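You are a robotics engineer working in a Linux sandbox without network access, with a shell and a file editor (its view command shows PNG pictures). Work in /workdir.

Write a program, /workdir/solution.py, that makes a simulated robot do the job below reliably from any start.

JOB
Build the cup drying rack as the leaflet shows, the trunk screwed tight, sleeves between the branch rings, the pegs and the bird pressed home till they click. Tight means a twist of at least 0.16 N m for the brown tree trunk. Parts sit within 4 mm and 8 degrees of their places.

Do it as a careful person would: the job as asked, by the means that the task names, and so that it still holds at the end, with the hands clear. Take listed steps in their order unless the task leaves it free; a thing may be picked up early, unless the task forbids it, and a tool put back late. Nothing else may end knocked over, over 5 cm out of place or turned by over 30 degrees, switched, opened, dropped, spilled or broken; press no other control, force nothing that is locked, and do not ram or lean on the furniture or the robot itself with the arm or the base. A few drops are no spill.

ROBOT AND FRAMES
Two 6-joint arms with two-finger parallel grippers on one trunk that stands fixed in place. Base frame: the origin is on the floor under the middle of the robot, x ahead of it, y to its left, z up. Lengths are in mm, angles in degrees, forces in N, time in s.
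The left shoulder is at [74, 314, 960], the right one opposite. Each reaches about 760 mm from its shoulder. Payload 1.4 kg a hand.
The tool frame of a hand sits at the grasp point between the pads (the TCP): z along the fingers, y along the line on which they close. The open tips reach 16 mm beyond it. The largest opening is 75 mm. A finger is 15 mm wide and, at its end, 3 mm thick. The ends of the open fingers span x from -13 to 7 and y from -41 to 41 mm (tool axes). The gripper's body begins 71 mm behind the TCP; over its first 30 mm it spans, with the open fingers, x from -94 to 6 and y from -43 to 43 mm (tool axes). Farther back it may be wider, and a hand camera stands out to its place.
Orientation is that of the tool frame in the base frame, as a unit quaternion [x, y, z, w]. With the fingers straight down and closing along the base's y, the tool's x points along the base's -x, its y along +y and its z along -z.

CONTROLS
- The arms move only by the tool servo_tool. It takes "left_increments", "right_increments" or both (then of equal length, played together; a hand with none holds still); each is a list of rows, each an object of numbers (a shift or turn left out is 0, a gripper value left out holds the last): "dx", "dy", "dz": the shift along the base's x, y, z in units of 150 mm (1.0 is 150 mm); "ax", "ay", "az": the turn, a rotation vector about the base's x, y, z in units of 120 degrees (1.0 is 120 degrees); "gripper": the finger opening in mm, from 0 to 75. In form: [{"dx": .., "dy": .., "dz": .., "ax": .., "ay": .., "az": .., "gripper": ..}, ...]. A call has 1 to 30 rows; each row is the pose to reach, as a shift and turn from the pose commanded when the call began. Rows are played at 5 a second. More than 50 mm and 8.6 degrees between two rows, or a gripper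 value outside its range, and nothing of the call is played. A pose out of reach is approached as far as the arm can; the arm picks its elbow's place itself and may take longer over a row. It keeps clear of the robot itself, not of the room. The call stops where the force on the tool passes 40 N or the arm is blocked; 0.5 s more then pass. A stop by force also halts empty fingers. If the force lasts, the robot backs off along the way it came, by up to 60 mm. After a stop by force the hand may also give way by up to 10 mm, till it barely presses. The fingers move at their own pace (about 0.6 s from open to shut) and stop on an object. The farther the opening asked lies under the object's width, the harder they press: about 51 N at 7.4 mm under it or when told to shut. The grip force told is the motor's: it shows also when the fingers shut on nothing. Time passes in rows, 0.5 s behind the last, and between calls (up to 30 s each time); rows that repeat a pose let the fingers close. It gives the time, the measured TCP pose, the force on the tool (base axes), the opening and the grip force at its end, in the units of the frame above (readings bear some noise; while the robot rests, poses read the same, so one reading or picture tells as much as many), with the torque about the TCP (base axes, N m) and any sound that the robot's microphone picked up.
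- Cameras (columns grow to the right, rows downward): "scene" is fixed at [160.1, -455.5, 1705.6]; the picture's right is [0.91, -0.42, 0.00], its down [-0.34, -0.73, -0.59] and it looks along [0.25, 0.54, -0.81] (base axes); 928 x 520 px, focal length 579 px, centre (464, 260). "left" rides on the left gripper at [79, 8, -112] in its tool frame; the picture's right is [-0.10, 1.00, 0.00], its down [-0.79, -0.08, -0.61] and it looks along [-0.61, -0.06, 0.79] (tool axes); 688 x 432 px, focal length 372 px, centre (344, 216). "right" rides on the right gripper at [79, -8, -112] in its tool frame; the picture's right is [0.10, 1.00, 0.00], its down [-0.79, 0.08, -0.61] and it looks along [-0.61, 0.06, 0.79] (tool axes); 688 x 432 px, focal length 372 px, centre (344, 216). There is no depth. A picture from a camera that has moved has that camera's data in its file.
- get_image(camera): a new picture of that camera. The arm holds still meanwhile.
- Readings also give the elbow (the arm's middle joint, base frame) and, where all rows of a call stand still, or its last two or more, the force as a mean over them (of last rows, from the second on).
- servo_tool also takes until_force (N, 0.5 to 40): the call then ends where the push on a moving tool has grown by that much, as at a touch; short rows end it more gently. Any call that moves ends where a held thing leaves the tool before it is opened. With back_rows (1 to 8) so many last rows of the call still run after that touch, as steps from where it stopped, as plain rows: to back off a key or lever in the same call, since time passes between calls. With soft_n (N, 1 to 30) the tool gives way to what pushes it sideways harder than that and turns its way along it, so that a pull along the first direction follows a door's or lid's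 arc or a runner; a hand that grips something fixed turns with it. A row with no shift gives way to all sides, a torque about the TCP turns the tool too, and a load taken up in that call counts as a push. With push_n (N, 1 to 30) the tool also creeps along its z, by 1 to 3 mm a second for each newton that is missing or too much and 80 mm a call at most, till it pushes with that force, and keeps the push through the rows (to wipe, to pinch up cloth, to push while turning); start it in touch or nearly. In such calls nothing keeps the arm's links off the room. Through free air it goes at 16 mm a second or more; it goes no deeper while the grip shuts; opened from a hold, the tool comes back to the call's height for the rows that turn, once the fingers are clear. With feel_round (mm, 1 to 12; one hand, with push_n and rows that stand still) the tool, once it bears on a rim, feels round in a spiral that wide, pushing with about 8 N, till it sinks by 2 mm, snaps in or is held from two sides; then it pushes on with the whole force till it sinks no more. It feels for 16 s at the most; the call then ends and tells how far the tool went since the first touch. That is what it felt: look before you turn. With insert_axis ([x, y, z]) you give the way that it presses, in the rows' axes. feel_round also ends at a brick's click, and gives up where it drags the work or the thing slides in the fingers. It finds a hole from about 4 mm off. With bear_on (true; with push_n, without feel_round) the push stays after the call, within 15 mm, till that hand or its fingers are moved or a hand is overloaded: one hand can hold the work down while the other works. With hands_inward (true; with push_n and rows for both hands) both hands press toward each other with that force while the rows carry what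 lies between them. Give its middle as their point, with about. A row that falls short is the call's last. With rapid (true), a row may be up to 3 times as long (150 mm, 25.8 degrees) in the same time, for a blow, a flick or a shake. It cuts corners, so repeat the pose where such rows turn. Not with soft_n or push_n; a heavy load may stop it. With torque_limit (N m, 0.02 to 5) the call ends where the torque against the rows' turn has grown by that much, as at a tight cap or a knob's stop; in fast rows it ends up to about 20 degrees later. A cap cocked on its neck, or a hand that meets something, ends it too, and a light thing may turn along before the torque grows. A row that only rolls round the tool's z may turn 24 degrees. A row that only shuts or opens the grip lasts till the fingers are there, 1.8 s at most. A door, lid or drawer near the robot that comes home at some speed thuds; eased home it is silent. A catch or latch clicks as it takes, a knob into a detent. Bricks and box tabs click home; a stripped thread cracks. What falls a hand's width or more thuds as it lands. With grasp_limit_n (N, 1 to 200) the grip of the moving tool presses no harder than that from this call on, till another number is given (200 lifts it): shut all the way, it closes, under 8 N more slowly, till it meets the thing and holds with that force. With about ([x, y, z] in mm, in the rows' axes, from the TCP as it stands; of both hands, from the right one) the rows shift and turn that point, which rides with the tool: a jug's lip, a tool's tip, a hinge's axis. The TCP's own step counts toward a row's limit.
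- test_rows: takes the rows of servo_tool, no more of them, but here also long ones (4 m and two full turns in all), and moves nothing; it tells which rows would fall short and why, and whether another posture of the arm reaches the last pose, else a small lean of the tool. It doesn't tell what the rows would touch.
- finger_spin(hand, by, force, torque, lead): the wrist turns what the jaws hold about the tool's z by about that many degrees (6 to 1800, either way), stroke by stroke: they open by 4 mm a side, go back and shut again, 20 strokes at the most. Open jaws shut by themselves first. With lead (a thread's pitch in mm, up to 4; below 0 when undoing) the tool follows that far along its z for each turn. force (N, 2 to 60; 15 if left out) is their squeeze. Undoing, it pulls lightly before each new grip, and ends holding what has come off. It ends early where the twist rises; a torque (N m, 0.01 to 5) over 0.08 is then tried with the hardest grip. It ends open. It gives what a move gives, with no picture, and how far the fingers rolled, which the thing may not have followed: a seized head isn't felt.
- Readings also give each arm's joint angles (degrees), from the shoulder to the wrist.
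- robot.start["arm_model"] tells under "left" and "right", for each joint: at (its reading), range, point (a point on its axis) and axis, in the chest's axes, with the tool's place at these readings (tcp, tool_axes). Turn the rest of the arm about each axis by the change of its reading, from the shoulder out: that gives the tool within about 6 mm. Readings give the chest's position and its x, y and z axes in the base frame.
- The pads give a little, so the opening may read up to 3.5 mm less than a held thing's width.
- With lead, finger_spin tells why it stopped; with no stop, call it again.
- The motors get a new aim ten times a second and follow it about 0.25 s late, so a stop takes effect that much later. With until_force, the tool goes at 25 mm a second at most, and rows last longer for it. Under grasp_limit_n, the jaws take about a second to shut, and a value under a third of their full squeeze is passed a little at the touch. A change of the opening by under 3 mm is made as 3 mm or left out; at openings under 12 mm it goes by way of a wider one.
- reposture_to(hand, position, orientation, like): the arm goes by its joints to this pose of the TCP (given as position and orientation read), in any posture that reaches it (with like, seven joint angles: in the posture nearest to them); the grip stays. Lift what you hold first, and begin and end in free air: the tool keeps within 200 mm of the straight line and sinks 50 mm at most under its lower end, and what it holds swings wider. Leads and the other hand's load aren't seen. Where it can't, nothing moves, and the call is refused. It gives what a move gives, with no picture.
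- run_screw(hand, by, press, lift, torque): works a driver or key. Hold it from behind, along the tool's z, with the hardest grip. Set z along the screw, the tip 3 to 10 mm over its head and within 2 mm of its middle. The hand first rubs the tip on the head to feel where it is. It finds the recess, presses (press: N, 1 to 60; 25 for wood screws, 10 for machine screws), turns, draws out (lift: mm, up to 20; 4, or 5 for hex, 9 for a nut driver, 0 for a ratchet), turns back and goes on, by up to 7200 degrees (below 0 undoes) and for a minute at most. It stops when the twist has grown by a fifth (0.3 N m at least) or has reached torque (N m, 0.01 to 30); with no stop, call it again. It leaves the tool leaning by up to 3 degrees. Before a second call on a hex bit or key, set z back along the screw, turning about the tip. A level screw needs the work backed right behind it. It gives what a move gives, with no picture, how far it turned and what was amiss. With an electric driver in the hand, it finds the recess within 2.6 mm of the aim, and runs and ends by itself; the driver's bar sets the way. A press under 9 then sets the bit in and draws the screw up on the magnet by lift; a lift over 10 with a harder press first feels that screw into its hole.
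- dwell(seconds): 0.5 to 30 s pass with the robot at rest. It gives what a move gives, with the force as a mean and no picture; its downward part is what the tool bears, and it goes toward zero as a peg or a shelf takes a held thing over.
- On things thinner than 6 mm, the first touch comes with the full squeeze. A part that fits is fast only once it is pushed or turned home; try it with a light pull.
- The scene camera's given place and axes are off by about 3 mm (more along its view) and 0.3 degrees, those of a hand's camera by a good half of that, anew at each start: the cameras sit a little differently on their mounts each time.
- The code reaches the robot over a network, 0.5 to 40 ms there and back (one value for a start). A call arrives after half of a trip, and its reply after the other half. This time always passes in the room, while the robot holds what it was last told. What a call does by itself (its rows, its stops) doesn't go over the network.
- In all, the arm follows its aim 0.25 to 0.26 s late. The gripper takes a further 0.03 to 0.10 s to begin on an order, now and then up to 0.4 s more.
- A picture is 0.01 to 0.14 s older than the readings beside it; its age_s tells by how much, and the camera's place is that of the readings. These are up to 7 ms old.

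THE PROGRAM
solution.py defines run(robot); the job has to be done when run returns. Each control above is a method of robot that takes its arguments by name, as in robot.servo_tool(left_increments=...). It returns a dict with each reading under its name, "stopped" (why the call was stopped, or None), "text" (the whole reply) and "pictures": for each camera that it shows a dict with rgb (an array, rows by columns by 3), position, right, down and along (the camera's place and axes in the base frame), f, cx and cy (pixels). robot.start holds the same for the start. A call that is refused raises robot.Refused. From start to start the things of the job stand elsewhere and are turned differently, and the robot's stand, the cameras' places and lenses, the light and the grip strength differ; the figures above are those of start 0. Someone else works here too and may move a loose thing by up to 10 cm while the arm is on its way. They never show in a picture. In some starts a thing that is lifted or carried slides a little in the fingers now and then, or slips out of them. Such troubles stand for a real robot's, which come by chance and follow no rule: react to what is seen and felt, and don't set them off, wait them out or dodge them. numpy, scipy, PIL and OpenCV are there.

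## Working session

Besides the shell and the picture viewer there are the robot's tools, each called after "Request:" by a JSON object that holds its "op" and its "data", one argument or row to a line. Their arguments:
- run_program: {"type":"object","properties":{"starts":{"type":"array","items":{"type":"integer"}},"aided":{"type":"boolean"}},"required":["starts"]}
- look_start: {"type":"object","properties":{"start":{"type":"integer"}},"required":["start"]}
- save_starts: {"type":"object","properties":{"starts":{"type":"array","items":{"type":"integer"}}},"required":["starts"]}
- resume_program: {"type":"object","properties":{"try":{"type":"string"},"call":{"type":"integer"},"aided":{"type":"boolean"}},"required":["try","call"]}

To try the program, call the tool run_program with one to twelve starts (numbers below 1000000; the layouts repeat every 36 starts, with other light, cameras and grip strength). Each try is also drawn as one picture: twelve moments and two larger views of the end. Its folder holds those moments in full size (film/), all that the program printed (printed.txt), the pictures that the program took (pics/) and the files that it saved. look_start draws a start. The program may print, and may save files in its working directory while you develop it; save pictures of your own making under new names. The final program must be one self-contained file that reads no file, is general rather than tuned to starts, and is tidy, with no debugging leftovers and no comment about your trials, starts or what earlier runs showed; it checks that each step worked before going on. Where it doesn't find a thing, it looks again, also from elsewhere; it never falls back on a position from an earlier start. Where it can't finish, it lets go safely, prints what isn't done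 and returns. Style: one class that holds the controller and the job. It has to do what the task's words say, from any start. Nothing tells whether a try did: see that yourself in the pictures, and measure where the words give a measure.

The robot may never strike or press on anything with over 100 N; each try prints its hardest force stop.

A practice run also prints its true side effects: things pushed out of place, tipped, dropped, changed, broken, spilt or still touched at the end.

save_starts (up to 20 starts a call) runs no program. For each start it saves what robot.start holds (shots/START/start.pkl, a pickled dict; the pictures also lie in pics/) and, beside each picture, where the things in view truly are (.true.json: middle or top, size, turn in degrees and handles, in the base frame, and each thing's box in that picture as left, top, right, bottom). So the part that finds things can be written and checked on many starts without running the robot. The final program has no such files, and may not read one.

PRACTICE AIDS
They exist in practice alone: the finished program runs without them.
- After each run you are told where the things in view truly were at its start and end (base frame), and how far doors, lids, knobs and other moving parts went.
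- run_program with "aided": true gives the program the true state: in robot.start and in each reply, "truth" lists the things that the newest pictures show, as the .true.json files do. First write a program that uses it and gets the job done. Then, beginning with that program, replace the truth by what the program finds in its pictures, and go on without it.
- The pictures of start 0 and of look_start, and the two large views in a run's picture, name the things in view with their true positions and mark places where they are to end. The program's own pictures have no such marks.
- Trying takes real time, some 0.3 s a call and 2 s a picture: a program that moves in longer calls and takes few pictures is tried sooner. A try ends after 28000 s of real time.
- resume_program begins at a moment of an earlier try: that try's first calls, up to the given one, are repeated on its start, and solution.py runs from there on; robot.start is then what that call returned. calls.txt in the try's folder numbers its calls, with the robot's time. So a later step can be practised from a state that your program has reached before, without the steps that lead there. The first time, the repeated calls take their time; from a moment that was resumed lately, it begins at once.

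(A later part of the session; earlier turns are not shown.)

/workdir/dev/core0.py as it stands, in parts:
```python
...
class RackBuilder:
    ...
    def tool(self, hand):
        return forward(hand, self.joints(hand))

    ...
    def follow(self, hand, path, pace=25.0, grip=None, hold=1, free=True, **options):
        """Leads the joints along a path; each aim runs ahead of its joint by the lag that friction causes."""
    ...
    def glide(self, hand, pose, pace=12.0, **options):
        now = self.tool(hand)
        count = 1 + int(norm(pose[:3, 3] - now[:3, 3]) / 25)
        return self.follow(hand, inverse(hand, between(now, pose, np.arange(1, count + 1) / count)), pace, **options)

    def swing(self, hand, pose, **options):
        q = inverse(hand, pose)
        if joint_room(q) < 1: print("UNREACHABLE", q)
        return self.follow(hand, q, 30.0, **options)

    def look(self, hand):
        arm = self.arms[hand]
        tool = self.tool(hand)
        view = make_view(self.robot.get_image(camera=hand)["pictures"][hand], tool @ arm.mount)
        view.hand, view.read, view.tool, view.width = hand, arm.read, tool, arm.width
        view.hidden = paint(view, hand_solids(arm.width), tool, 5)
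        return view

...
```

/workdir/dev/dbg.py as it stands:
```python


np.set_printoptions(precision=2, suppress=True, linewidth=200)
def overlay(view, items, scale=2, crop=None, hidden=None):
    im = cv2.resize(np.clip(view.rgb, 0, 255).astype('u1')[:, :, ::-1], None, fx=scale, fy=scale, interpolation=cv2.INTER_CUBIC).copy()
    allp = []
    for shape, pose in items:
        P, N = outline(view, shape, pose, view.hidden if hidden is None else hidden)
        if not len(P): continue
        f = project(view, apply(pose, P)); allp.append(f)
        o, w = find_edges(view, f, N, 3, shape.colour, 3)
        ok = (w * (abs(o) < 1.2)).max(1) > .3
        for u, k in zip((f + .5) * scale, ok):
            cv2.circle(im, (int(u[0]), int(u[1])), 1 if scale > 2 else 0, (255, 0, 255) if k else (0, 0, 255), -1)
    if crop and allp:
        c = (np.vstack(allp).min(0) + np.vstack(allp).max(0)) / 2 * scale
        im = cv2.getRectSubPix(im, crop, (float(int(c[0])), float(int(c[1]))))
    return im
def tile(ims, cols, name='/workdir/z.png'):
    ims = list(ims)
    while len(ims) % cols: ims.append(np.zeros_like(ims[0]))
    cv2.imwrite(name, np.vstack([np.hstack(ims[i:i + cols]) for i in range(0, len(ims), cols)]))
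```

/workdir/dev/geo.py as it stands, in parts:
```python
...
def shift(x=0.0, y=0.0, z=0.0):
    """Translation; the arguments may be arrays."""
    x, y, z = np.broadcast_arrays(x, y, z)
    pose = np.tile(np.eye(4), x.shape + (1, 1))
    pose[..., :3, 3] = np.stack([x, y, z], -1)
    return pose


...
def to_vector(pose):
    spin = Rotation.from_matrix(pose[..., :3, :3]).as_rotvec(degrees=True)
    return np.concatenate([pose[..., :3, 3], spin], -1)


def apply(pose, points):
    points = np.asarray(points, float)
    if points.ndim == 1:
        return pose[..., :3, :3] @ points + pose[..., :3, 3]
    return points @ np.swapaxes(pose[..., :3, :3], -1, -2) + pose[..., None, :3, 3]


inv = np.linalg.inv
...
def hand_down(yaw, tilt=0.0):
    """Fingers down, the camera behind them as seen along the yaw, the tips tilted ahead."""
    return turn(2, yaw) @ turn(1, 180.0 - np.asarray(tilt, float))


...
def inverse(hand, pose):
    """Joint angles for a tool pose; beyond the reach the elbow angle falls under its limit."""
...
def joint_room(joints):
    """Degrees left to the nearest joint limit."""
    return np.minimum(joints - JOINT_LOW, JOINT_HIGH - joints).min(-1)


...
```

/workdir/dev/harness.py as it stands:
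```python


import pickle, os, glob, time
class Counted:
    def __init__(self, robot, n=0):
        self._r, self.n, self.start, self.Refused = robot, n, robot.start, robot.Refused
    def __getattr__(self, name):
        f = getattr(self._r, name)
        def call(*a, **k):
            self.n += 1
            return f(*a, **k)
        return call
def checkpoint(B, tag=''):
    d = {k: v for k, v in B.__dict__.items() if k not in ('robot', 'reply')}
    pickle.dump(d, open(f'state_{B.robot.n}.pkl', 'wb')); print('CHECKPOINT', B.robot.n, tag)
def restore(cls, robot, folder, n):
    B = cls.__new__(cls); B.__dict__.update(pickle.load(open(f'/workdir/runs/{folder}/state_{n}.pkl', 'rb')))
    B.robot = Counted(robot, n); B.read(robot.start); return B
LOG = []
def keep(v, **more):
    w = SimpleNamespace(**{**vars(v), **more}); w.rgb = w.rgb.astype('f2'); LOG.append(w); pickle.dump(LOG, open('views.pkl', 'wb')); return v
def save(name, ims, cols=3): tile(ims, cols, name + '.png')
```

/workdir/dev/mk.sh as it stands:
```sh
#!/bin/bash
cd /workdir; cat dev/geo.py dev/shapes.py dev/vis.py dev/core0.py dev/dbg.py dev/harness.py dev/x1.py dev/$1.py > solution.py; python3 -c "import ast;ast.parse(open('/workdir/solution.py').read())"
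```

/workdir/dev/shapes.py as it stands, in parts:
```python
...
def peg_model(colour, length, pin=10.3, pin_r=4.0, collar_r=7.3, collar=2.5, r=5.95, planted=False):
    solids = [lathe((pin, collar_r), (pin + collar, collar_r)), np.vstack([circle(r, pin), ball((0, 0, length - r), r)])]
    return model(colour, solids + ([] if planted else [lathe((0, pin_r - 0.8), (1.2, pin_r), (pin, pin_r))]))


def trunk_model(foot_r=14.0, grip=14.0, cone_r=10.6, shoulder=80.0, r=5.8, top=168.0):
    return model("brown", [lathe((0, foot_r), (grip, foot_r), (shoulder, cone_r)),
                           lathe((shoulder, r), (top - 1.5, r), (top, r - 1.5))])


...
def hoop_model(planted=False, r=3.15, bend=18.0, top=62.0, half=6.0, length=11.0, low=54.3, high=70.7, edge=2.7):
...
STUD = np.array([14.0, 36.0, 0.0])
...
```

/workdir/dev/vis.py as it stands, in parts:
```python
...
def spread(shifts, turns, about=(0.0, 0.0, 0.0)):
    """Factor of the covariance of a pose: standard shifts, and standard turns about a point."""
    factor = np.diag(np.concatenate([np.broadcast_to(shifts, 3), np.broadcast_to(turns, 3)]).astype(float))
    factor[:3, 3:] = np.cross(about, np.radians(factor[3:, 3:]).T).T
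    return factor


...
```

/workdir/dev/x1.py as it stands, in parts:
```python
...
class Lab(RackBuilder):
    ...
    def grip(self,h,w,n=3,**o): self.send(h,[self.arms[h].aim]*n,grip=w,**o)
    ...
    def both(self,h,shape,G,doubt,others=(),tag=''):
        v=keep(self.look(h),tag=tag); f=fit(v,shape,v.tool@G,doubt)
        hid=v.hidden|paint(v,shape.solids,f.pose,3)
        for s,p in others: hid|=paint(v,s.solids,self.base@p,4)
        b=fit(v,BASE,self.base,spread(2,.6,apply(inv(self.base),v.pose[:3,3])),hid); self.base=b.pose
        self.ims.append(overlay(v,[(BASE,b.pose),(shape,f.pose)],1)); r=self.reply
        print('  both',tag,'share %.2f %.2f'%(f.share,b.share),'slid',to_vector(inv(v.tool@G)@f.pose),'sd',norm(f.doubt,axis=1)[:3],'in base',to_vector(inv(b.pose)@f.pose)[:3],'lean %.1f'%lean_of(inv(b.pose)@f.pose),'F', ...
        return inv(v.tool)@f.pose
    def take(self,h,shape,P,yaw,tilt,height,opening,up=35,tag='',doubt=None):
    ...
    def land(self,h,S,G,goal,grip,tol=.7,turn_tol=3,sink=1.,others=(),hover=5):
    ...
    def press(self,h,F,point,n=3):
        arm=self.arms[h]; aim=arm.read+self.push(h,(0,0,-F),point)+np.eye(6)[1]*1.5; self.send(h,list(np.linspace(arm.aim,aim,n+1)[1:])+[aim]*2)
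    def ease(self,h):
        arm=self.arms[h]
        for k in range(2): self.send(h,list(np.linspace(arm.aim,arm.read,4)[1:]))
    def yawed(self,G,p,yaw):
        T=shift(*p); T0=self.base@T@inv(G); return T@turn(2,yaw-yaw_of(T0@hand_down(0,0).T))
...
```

Request:
{"op": "resume_program", "data": {
  "try": "014_start4",
  "call": 94
}}

```text
start 4: the program ran to its end; ended at 159 s after 26 calls; force stops 0; side effects: none; picture: runs/015_start4/film.png
truly, at the start (base frame, mm): green rack base middle [360.0, 2.0, 763.0], turned -2.0 degrees; white plate hoop middle [309.0, 336.0, 784.0], turned -98.0 degrees; white plate hoop middle [304.0, 297.0, 784.0], turned -98.0 degrees; white plate hoop middle [298.0, 257.0, 784.0], turned -98.0 degrees; white plate hoop middle [292.0, 217.0, 784.0], turned -98.0 degrees; blue spoon holder middle [278.0, -214.0, 775.0], turned 80.0 degrees; large green branch ring middle [469.0, -283.0, 762.0], turned 178.0 degrees; brown trunk sleeve middle [306.0, -326.0, 759.0], turned 80.0 degrees; medium orange branch ring middle [368.0, -241.0, 762.0], turned 80.0 degrees; brown trunk sleeve middle [296.0, -380.0, 759.0], turned 80.0 degrees; small pink branch ring middle [370.0, -363.0, 762.0], turned 80.0 degrees; short yellow peg middle [430.0, 333.0, 780.0], turned 82.0 degrees; short yellow peg middle [423.0, 284.0, 780.0], turned 82.0 degrees; short yellow peg middle [416.0, 235.0, 780.0], turned 82.0 degrees; short yellow peg middle [408.0, 185.0, 780.0], turned 82.0 degrees; tall teal peg middle [480.0, 326.0, 803.0], turned 82.0 degrees
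truly, at the end (base frame, mm): green rack base middle [360.0, 2.0, 763.0], turned -2.0 degrees; white plate hoop middle [309.0, 336.0, 784.0], turned -98.0 degrees; white plate hoop middle [304.0, 297.0, 784.0], turned -98.0 degrees; white plate hoop middle [298.0, 257.0, 784.0], turned -98.0 degrees; white plate hoop middle [329.0, 3.0, 788.0], turned 178.0 degrees; blue spoon holder middle [278.0, -214.0, 775.0], turned 80.0 degrees; large green branch ring middle [469.0, -283.0, 762.0], turned 178.0 degrees; brown trunk sleeve middle [306.0, -326.0, 759.0], turned 80.0 degrees; medium orange branch ring middle [368.0, -241.0, 762.0], turned 80.0 degrees; brown trunk sleeve middle [296.0, -380.0, 759.0], turned 80.0 degrees; small pink branch ring middle [370.0, -363.0, 762.0], turned 80.0 degrees; short yellow peg middle [430.0, 333.0, 780.0], turned 82.0 degrees; short yellow peg middle [423.0, 284.0, 780.0], turned 82.0 degrees; short yellow peg middle [416.0, 235.0, 780.0], turned 82.0 degrees; short yellow peg middle [433.0, 59.0, 784.0], turned 61.0 degrees; brown tree trunk middle [462.0, -405.0, 835.0], turned 80.0 degrees
  both 35 share 0.92 0.98 slid [-0.52 -0.02  0.05 -0.09  0.98 -0.05] sd [0.14 0.41 0.36] in base [-26.46   2.87  33.34] lean 1.0 F [0.6, 0.2, 2.1] w 11.1
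  both high share 0.93 0.95 slid [-0.19 -0.02 -0.44  0.03  0.16 -0.06] sd [0.14 0.34 0.29] in base [-30.11   1.07  12.24] lean 0.6 F [0.4, 0.1, 2.4] w 11.1
  both hover share 0.94 0.94 slid [ 0.07 -0.03 -0.06 -0.01 -0.06  0.06] sd [0.11 0.2  0.16] in base [-29.33  -0.82   4.05] lean 0.4 F [2.3, 0.8, 2.1] w 11.1
     e [-0.27 -0.59  0.16]
  both LANDED share 0.90 0.94 slid [-0.05  0.07 -0.02  0.01  0.01 -0.06] sd [0.11 0.24 0.16] in base [-31.37   0.51  -8.66] lean 1.0 F [-1.8, 0.6, 2.8] w 11.1
  both F3 share 0.90 0.94 slid [-0.01 -0.02  0.01 -0.01 -0.    0.  ] sd [0.08 0.13 0.09] in base [-31.59   0.45 -11.75] lean 1.1 F [-3.0, 3.0, 3.6] w 11.1
  both F6 share 0.91 0.96 slid [-0.   -0.01  0.01 -0.01  0.   -0.  ] sd [0.08 0.13 0.09] in base [-31.61   0.42 -11.82] lean 1.1 F [-1.7, 2.0, 8.3] w 11.1
  both F10 share 0.90 0.95 slid [-0.01 -0.01  0.01 -0.01  0.    0.  ] sd [0.08 0.13 0.09] in base [-31.62   0.36 -11.87] lean 1.1 F [-1.7, 2.3, 10.8] w 11.1
  both F15 share 0.90 0.96 slid [ 0.04 -0.03  0.02 -0.02 -0.03  0.  ] sd [0.08 0.13 0.09] in base [-31.67   0.28 -12.01] lean 1.1 F [-2.2, 2.6, 15.9] w 11.1
  both F20 share 0.86 0.94 slid [ 0.08 -0.11  0.08 -0.05 -0.07 -0.03] sd [0.09 0.14 0.09] in base [-31.89   1.02 -12.43] lean 1.2 F [-1.7, 1.9, 22.8] w 11.1
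CHECKPOINT 120 hoop in
```

```bash
cd /workdir; grep -v -e nudge -e ' e \[' runs/015*/printed.txt | cut -c1-190 | head -14
```

```text
  both 35 share 0.92 0.98 slid [-0.52 -0.02  0.05 -0.09  0.98 -0.05] sd [0.14 0.41 0.36] in base [-26.46   2.87  33.34] lean 1.0 F [0.6, 0.2, 2.1] w 11.1
  both high share 0.93 0.95 slid [-0.19 -0.02 -0.44  0.03  0.16 -0.06] sd [0.14 0.34 0.29] in base [-30.11   1.07  12.24] lean 0.6 F [0.4, 0.1, 2.4] w 11.1
  both hover share 0.94 0.94 slid [ 0.07 -0.03 -0.06 -0.01 -0.06  0.06] sd [0.11 0.2  0.16] in base [-29.33  -0.82   4.05] lean 0.4 F [2.3, 0.8, 2.1] w 11.1
  both LANDED share 0.90 0.94 slid [-0.05  0.07 -0.02  0.01  0.01 -0.06] sd [0.11 0.24 0.16] in base [-31.37   0.51  -8.66] lean 1.0 F [-1.8, 0.6, 2.8] w 11.1
  both F3 share 0.90 0.94 slid [-0.01 -0.02  0.01 -0.01 -0.    0.  ] sd [0.08 0.13 0.09] in base [-31.59   0.45 -11.75] lean 1.1 F [-3.0, 3.0, 3.6] w 11.1
  both F6 share 0.91 0.96 slid [-0.   -0.01  0.01 -0.01  0.   -0.  ] sd [0.08 0.13 0.09] in base [-31.61   0.42 -11.82] lean 1.1 F [-1.7, 2.0, 8.3] w 11.1
  both F10 share 0.90 0.95 slid [-0.01 -0.01  0.01 -0.01  0.    0.  ] sd [0.08 0.13 0.09] in base [-31.62   0.36 -11.87] lean 1.1 F [-1.7, 2.3, 10.8] w 11.1
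  both F15 share 0.90 0.96 slid [ 0.04 -0.03  0.02 -0.02 -0.03  0.  ] sd [0.08 0.13 0.09] in base [-31.67   0.28 -12.01] lean 1.1 F [-2.2, 2.6, 15.9] w 11.1
  both F20 share 0.86 0.94 slid [ 0.08 -0.11  0.08 -0.05 -0.07 -0.03] sd [0.09 0.14 0.09] in base [-31.89   1.02 -12.43] lean 1.2 F [-1.7, 1.9, 22.8] w 11.1
CHECKPOINT 120 hoop in
```

```bash
cd /workdir; sed -i 's/r=5.8, top=168.0/r=5.8, top=172.0/' dev/shapes.py; cat > dev/e13.py <<'E'
def run(robot):
    B=restore(Lab,robot,'015_start4',120); h='right'; arm=B.arms[h]; S=trunk_model()
    others=[(hoop_model(),shift(-31,0,-12)),(peg_model('yellow',61),shift(70,60,-12))]
    G=B.take(h,S,shift(471.7,-405.5,749),-10,30,125,45,up=25,tag='trunk')
    B.glide(h,shift(z=100)@B.tool(h)); goal=B.yawed(G,STUD+[0,0,16],45)
    B.swing(h,B.base@shift(z=90)@goal@inv(G))
    B.glide(h,B.base@shift(z=25)@goal@inv(G),hold=2); G=B.both(h,S,G,spread(1,1,(0,0,125)),others,tag='25')
    G=B.land(h,S,G,goal,125,sink=1.3,others=others)
    for F in (2,4,7):
        B.press(h,F,G[:3,3]); G=B.both(h,S,G,spread(.3,.3,(0,0,125)),others,tag='F%d'%F)
    checkpoint(B,'trunk on stud'); pickle.dump(G,open('G.pkl','wb'))
    B.ease(h); P=B.tool(h)@G; B.grip(h,45); G=B.both(h,S,inv(B.tool(h))@P,spread(1,1.5),others,tag='open')
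    P=B.tool(h)@G; B.glide(h,B.tool(h)@shift(z=-50),hold=2);  G=B.both(h,S,inv(B.tool(h))@P,spread(1,1.5),others,tag='back')
    checkpoint(B,'trunk stands'); pickle.dump(B.tool(h)@G,open('P.pkl','wb'))
    save('a',B.ims,4)
E
dev/mk.sh e13
```

```text
(no output)
```

Request:
{"op": "resume_program", "data": {
  "try": "015_start4",
  "call": 120
}}

```text
start 4: the program ran to its end; ended at 227 s after 56 calls; force stops 0; side effects: none; picture: runs/016_start4/film.png
truly, at the start (base frame, mm): green rack base middle [360.0, 2.0, 763.0], turned -2.0 degrees; white plate hoop middle [309.0, 336.0, 784.0], turned -98.0 degrees; white plate hoop middle [304.0, 297.0, 784.0], turned -98.0 degrees; white plate hoop middle [298.0, 257.0, 784.0], turned -98.0 degrees; white plate hoop middle [292.0, 217.0, 784.0], turned -98.0 degrees; blue spoon holder middle [278.0, -214.0, 775.0], turned 80.0 degrees; large green branch ring middle [469.0, -283.0, 762.0], turned 178.0 degrees; brown trunk sleeve middle [306.0, -326.0, 759.0], turned 80.0 degrees; medium orange branch ring middle [368.0, -241.0, 762.0], turned 80.0 degrees; brown trunk sleeve middle [296.0, -380.0, 759.0], turned 80.0 degrees; small pink branch ring middle [370.0, -363.0, 762.0], turned 80.0 degrees; short yellow peg middle [430.0, 333.0, 780.0], turned 82.0 degrees; short yellow peg middle [423.0, 284.0, 780.0], turned 82.0 degrees; short yellow peg middle [416.0, 235.0, 780.0], turned 82.0 degrees; short yellow peg middle [408.0, 185.0, 780.0], turned 82.0 degrees; tall teal peg middle [480.0, 326.0, 803.0], turned 82.0 degrees
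truly, at the end (base frame, mm): green rack base middle [360.0, 3.0, 763.0], turned -3.0 degrees; white plate hoop middle [309.0, 336.0, 784.0], turned -98.0 degrees; white plate hoop middle [304.0, 297.0, 784.0], turned -98.0 degrees; white plate hoop middle [298.0, 257.0, 784.0], turned -98.0 degrees; white plate hoop middle [329.0, 4.0, 788.0], turned 177.0 degrees; blue spoon holder middle [278.0, -214.0, 775.0], turned 80.0 degrees; large green branch ring middle [469.0, -283.0, 762.0], turned 178.0 degrees; brown trunk sleeve middle [306.0, -326.0, 759.0], turned 80.0 degrees; medium orange branch ring middle [368.0, -241.0, 762.0], turned 80.0 degrees; brown trunk sleeve middle [296.0, -380.0, 759.0], turned 80.0 degrees; small pink branch ring middle [370.0, -363.0, 762.0], turned 80.0 degrees; short yellow peg middle [430.0, 333.0, 780.0], turned 82.0 degrees; short yellow peg middle [423.0, 284.0, 780.0], turned 82.0 degrees; short yellow peg middle [416.0, 235.0, 780.0], turned 82.0 degrees; short yellow peg middle [433.0, 59.0, 784.0], turned 61.0 degrees; tall teal peg middle [480.0, 326.0, 803.0], turned 82.0 degrees
0.02 -0.07]
     e [-0.43 -1.36 -0.01]
        nudge [ 0.23  0.11 -0.  ] miss [ 0.15 -0.    0.  ] others [ 0.02  0.03 -0.07]
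     e [-0.62 -1.05  0.02]
        nudge [ 0.21  0.   -0.  ] miss [-0.24  0.    0.  ] others [-0.01  0.03 -0.03]
     e [ 1.56  0.18 -0.1 ]
        nudge [-0.21  0.21 -0.  ] miss [ 0.3   0.02 -0.  ] others [-0.01 -0.16  0.22]
     e [-0.33 -0.53  0.02]
  both hover share 0.78 1.00 slid [ 0.04 -0.15  0.02 -0.1  -0.01  0.  ] sd [0.39 0.16 0.17] in base [15.96 37.94 21.25] lean 0.6 F [0.2, 0.2, -0.2] w 10.7
     e [-0.67 -0.35  0.11]
        nudge [ 0.13 -0.   -0.  ] miss [-0.41  0.   -0.  ] others [-0.03  0.12 -0.18]
     e [0.94 1.12 0.12]
        nudge [-0.26 -0.   -0.  ] miss [ 0.37 -0.    0.  ] others [-0.   -0.01  0.02]
     e [-1.52 -1.32  0.1 ]
        nudge [ 0.36 -0.   -0.  ] miss [ 0.15 -0.   -0.  ] others [ 0.03  0.08 -0.14]
     e [-1.23 -0.94  0.11]
        nudge [ 0.27 -0.   -0.  ] miss [-0.2  0.   0. ] others [-0.04 -0.04  0.06]
     e [0.84 1.22 0.01]
        nudge [-0.26 -0.    0.  ] miss [0.04 0.   0.  ] others [-0.03 -0.02  0.05]
     e [-0.25  0.26 -0.02]
  both hover share 0.79 1.00 slid [-0.02 -0.1  -0.   -0.06  0.01  0.  ] sd [0.39 0.16 0.17] in base [15.87 37.07 21.2 ] lean 0.5 F [0.6, 1.2, -0.9] w 10.7
     e [-0.56  0.5   0.18]
        nudge [ 0.   -0.19 -0.  ] miss [ 0.   -0.28 -0.  ] others [ 0.02 -0.05  0.08]
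     e [-0.76  0.29  0.33]
        nudge [ 0.   -0.25 -0.24] miss [-0.    0.03  0.24] others [-0.02  0.06 -0.1 ]
     e [-0.46  0.18 -0.2 ]
  both LANDED share 0.67 1.00 slid [ 0.05  0.17  0.01  0.07 -0.02  0.  ] sd [0.4  0.18 0.17] in base [14.58 37.16  6.58] lean 0.9 F [-3.5, -2.2, 0.5] w 10.7
  both F2 share 0.66 1.00 slid [ 1.78 -0.61  0.64 -0.23 -0.55  0.01] sd [0.57 0.22 0.24] in base [11.89 34.94  5.43] lean 1.2 F [-5.5, -3.3, 2.1] w 10.7
  both F4 share 0.75 1.00 slid [ 0.9   0.13  0.21  0.11 -0.31  0.02] sd [0.56 0.21 0.24] in base [12.25 35.69  5.66] lean 0.9 F [-4.5, -1.7, 5.1] w 10.7
  both F7 share 0.79 1.00 slid [ 0.43  0.11  0.03  0.08 -0.16  0.01] sd [0.56 0.2  0.24] in base [12.44 36.15  5.57] lean 0.7 F [-0.9, 0.3, 9.5] w 10.7
CHECKPOINT 170 trunk on stud
  both open share 0.79 1.00 slid [ 0.24 -0.42  0.4  -0.43 -0.96  0.  ] sd [0.85 0.17 0.76] in base [12.99 36.05  6.02] lean 0.4 F [0.0, 0.1, 0.0] w 44.7
  both back share 0.91 1.00 slid [ 0.09 -0.24  0.64  0.04  0.56 -0.24] sd [0.6  0.18 0.78] in base [12.44 35.18  6.6 ] lean 0.5 F [0.9, 1.8, -3.2] w 44.7
CHECKPOINT 176 trunk stands
```

```bash
cd /workdir; grep -v -e nudge -e ' e \[' -e want runs/016*/printed.txt | cut -c1-190 | head -8; python3 -c "
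import cv2
a=cv2.imread('runs/016_start4/a.png'); cv2.imwrite('z.png',cv2.resize(a,None,fx=.7,fy=.7,interpolation=cv2.INTER_AREA))"
```

```text
  find trunk share 0.96 204 moved [-0.35 -1.61  0.06 -0.45 -0.15 -0.19] sd [0.74 0.16 0.59 0.1  0.72 2.89]
  find trunk share 0.97 241 moved [ 1.68  1.4  -1.29  0.16 -0.05 -0.01] sd [0.6  0.13 0.27 0.07 0.43 1.  ]
     settle [1.19 1.38 1.53 1.24 2.19]
  width 10.7 moved [ 0.04 -0.1   0.1   0.    0.   -0.  ]
  find trunk held share 0.99 124 moved [ 1.25  0.12  0.35  0.27 -0.82  0.1 ] sd [1.78 0.24 0.83 0.15 1.   1.48]
  both 25 share 0.82 1.00 slid [ 0.37 -0.65 -0.05 -0.34 -0.2   0.06] sd [1.49 0.23 0.66] in base [10.96 34.33 37.85] lean 0.3 F [0.3, 0.5, 2.9] w 10.7
  both high share 0.83 1.00 slid [-0.03 -0.    0.03 -0.    0.    0.02] sd [0.86 0.2  0.38] in base [14.3  34.09 29.09] lean 0.3 F [0.2, 0.6, 2.5] w 10.7
  both hover share 0.78 1.00 slid [-0.02 -0.09  0.   -0.06  0.01  0.  ] sd [0.39 0.16 0.17] in base [15.33 35.08 20.97] lean 0.2 F [0.2, 0.7, 2.6] w 10.7
```

View /workdir/z.png

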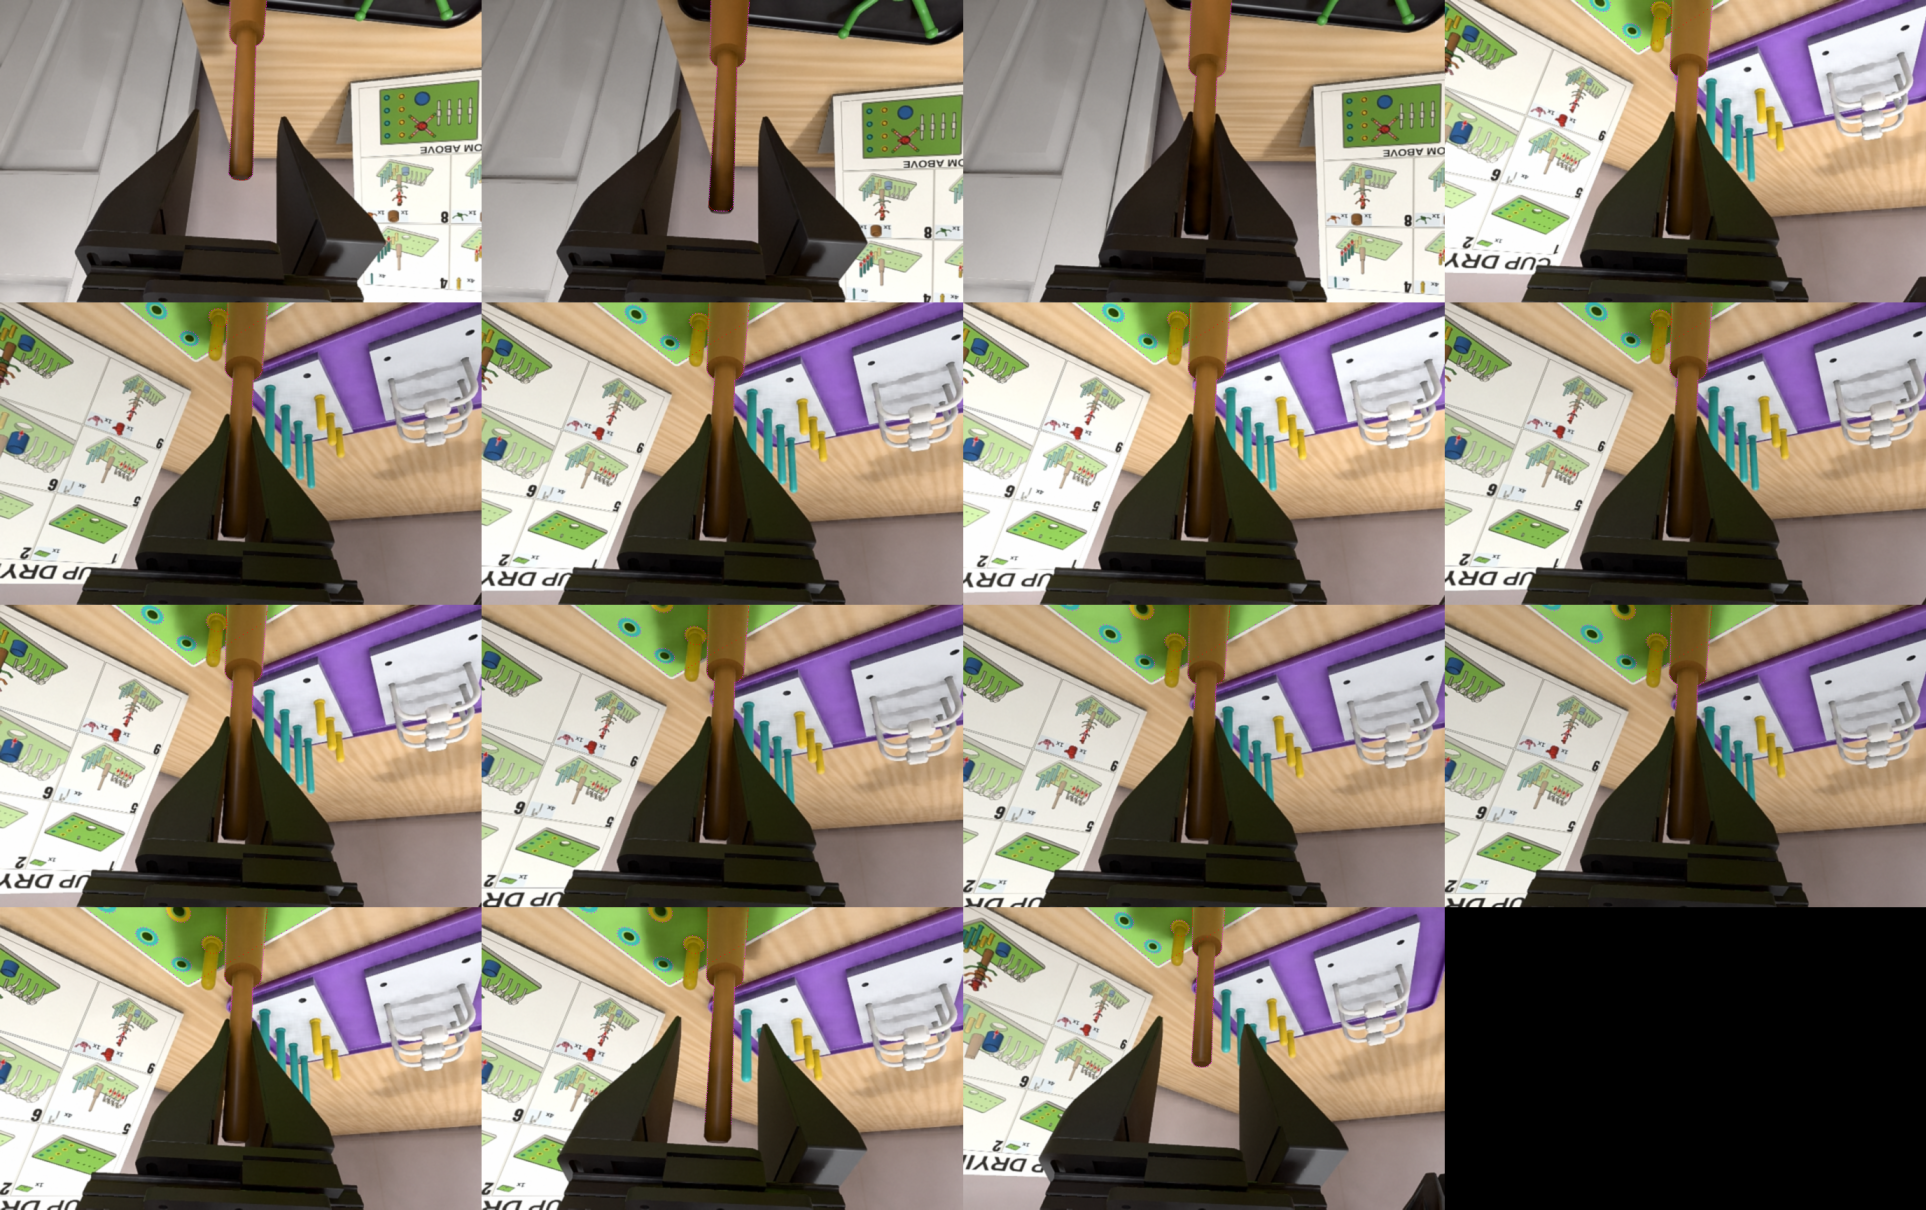

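```bash
cd /workdir; cat > dev/e14.py <<'E'
def run(robot):
    B=restore(Lab,robot,'016_start4',176); h='right'; arm=B.arms[h]; S=trunk_model()
    others=[(hoop_model(),shift(-31,0,-12)),(peg_model('yellow',61),shift(70,60,-12))]
    P=B.base@shift(*STUD)@shift(z=6); H=140
    at=lambda yaw,z=0:shift(*apply(B.base,STUD+[0,0,6+H+z]))@hand_down(yaw,0)
    print([ (y,joint_room(inverse(h,at(y))).round(0)) for y in range(-90,181,15)])
    B.glide(h,at(45,15),hold=2); G=B.both(h,S,inv(B.tool(h))@P,spread(1,1),others,tag='over')
    B.glide(h,at(45),hold=2); G=B.both(h,S,inv(B.tool(h))@B.base@shift(*STUD)@shift(z=6),spread(1,1),others,tag='at')
    checkpoint(B,'at trunk')
    def turn_to(a,b,z0,z1,**o):
        n=int(abs(a-b)/8)+1; Q=np.array([inverse(h,at(y,z)) for y,z in zip(np.linspace(a,b,n+1)[1:],np.linspace(z0,z1,n+1)[1:])]); B.follow(h,Q,25,**o)
    z=0; B.grip(h,26); turn_to(45,115,0,0)
    for k in range(9):
        B.grip(h,0,3)
        for a,b in ((115,70),(70,25),(25,-20)):
            turn_to(a,b,z-1,z-1.5,free=False,hold=2); r=B.reply
            print('  stroke',k,b,'gap',arm.aim-arm.read,'M',r[h+'_moment'],'F',r[h+'_ft_force'],'tcp',to_vector(inv(B.base)@B.tool(h))[:3])
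        B.grip(h,26); v=B.look(h); G=B.both(h,S,inv(B.tool(h))@B.base@shift(*STUD)@shift(z=6+z),spread(1,.5),others,tag='after')
        z=(inv(B.base)@B.tool(h)@G)[2,3]-6
        turn_to(-20,115,z,z)
    save('a',B.ims,4)
E
dev/mk.sh e14
```

```text
(no output)
```

Request:
{"op": "resume_program", "data": {
  "try": "016_start4",
  "call": 176
}}

```text
start 4: the program crashed; ended at 227 s after 1 calls; force stops 0; side effects: none; picture: runs/017_start4/film.png
truly, at the start (base frame, mm): green rack base middle [360.0, 2.0, 763.0], turned -2.0 degrees; white plate hoop middle [309.0, 336.0, 784.0], turned -98.0 degrees; white plate hoop middle [304.0, 297.0, 784.0], turned -98.0 degrees; white plate hoop middle [298.0, 257.0, 784.0], turned -98.0 degrees; white plate hoop middle [292.0, 217.0, 784.0], turned -98.0 degrees; blue spoon holder middle [278.0, -214.0, 775.0], turned 80.0 degrees; large green branch ring middle [469.0, -283.0, 762.0], turned 178.0 degrees; brown trunk sleeve middle [306.0, -326.0, 759.0], turned 80.0 degrees; medium orange branch ring middle [368.0, -241.0, 762.0], turned 80.0 degrees; brown trunk sleeve middle [296.0, -380.0, 759.0], turned 80.0 degrees; small pink branch ring middle [370.0, -363.0, 762.0], turned 80.0 degrees; short yellow peg middle [430.0, 333.0, 780.0], turned 82.0 degrees; short yellow peg middle [423.0, 284.0, 780.0], turned 82.0 degrees; short yellow peg middle [416.0, 235.0, 780.0], turned 82.0 degrees; short yellow peg middle [408.0, 185.0, 780.0], turned 82.0 degrees; tall teal peg middle [480.0, 326.0, 803.0], turned 82.0 degrees
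truly, at the end (base frame, mm): green rack base middle [360.0, 3.0, 763.0], turned -3.0 degrees; white plate hoop middle [309.0, 336.0, 784.0], turned -98.0 degrees; white plate hoop middle [304.0, 297.0, 784.0], turned -98.0 degrees; white plate hoop middle [298.0, 257.0, 784.0], turned -98.0 degrees; white plate hoop middle [329.0, 4.0, 788.0], turned 177.0 degrees; blue spoon holder middle [278.0, -214.0, 775.0], turned 80.0 degrees; large green branch ring middle [469.0, -283.0, 762.0], turned 178.0 degrees; brown trunk sleeve middle [306.0, -326.0, 759.0], turned 80.0 degrees; medium orange branch ring middle [368.0, -241.0, 762.0], turned 80.0 degrees; brown trunk sleeve middle [296.0, -380.0, 759.0], turned 80.0 degrees; small pink branch ring middle [370.0, -363.0, 762.0], turned 80.0 degrees; short yellow peg middle [430.0, 333.0, 780.0], turned 82.0 degrees; short yellow peg middle [423.0, 284.0, 780.0], turned 82.0 degrees; short yellow peg middle [416.0, 235.0, 780.0], turned 82.0 degrees; short yellow peg middle [433.0, 59.0, 784.0], turned 61.0 degrees; tall teal peg middle [480.0, 326.0, 803.0], turned 82.0 degrees
[(-90, np.float64(-14.0)), (-75, np.float64(2.0)), (-60, np.float64(10.0)), (-45, np.float64(7.0)), (-30, np.float64(4.0)), (-15, np.float64(-1.0)), (0, np.float64(-11.0)), (15, np.float64(-12.0)), (30, np.float64(-12.0)), (45, np.float64(-13.0)), (60, np.float64(-13.0)), (75, np.float64(-12.0)), (90, np.float64(-11.0)), (105, np.float64(-3.0)), (120, np.float64(3.0)), (135, np.float64(7.0)), (150, np.float64(10.0)), (165, np.float64(4.0)), (180, np.float64(-12.0))]
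Traceback (most recent call last):
  File "solution.py", line 757, in run
    B.glide(h,at(45,15),hold=2); G=B.both(h,S,inv(B.tool(h))@P,spread(1,1),others,tag='over')
    ~~~~~~~^^^^^^^^^^^^^^^^^^^^
  File "solution.py", line 533, in glide
    return self.follow(hand, inverse(hand, between(now, pose, np.arange(1, count + 1) / count)), pace, **options)
           ~~~~~~~~~~~^^^^^^^^^^^^^^^^^^^^^^^^^^^^^^^^^^^^^^^^^^^^^^^^^^^^^^^^^^^^^^^^^^^^^^^^^^^^^^^^^^^^^^^^^^^
  File "solution.py", line 519, in follow
    if not self.send(hand, aims[k:k + 30], grip, **options):
           ~~~~~~~~~^^^^^^^^^^^^^^^^^^^^^^^^^^^^^^^^^^^^^^^
  File "solution.py", line 490, in send
    self.read(self.robot.servo_tool(**{hand + "_increments": rows}, **options))
              ~~~~~~~~~~~~~~~~~~~~~^^^^^^^^^^^^^^^^^^^^^^^^^^^^^^^^^^^^^^^^^^^
  File "solution.py", line 651, in call
    return f(*a, **k)
Refused: row 7 steps farther than a row can; nothing moved
```

```bash
cd /workdir; cat runs/017*/printed.txt | sed 's/slid.*in base/in base/; s/np.float64//g' | cut -c1-190 | head -30
```

```text
[(-90, (-14.0)), (-75, (2.0)), (-60, (10.0)), (-45, (7.0)), (-30, (4.0)), (-15, (-1.0)), (0, (-11.0)), (15, (-12.0)), (30, (-12.0)), (45, (-13.0)), (60, (-13.0)), (75, (-12.0)), (90, (-11.0)
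Traceback (most recent call last):
  File "solution.py", line 757, in run
    B.glide(h,at(45,15),hold=2); G=B.both(h,S,inv(B.tool(h))@P,spread(1,1),others,tag='over')
    ~~~~~~~^^^^^^^^^^^^^^^^^^^^
  File "solution.py", line 533, in glide
    return self.follow(hand, inverse(hand, between(now, pose, np.arange(1, count + 1) / count)), pace, **options)
           ~~~~~~~~~~~^^^^^^^^^^^^^^^^^^^^^^^^^^^^^^^^^^^^^^^^^^^^^^^^^^^^^^^^^^^^^^^^^^^^^^^^^^^^^^^^^^^^^^^^^^^
  File "solution.py", line 519, in follow
    if not self.send(hand, aims[k:k + 30], grip, **options):
           ~~~~~~~~~^^^^^^^^^^^^^^^^^^^^^^^^^^^^^^^^^^^^^^^
  File "solution.py", line 490, in send
    self.read(self.robot.servo_tool(**{hand + "_increments": rows}, **options))
              ~~~~~~~~~~~~~~~~~~~~~^^^^^^^^^^^^^^^^^^^^^^^^^^^^^^^^^^^^^^^^^^^
  File "solution.py", line 651, in call
    return f(*a, **k)
Refused: row 7 steps farther than a row can; nothing moved
```

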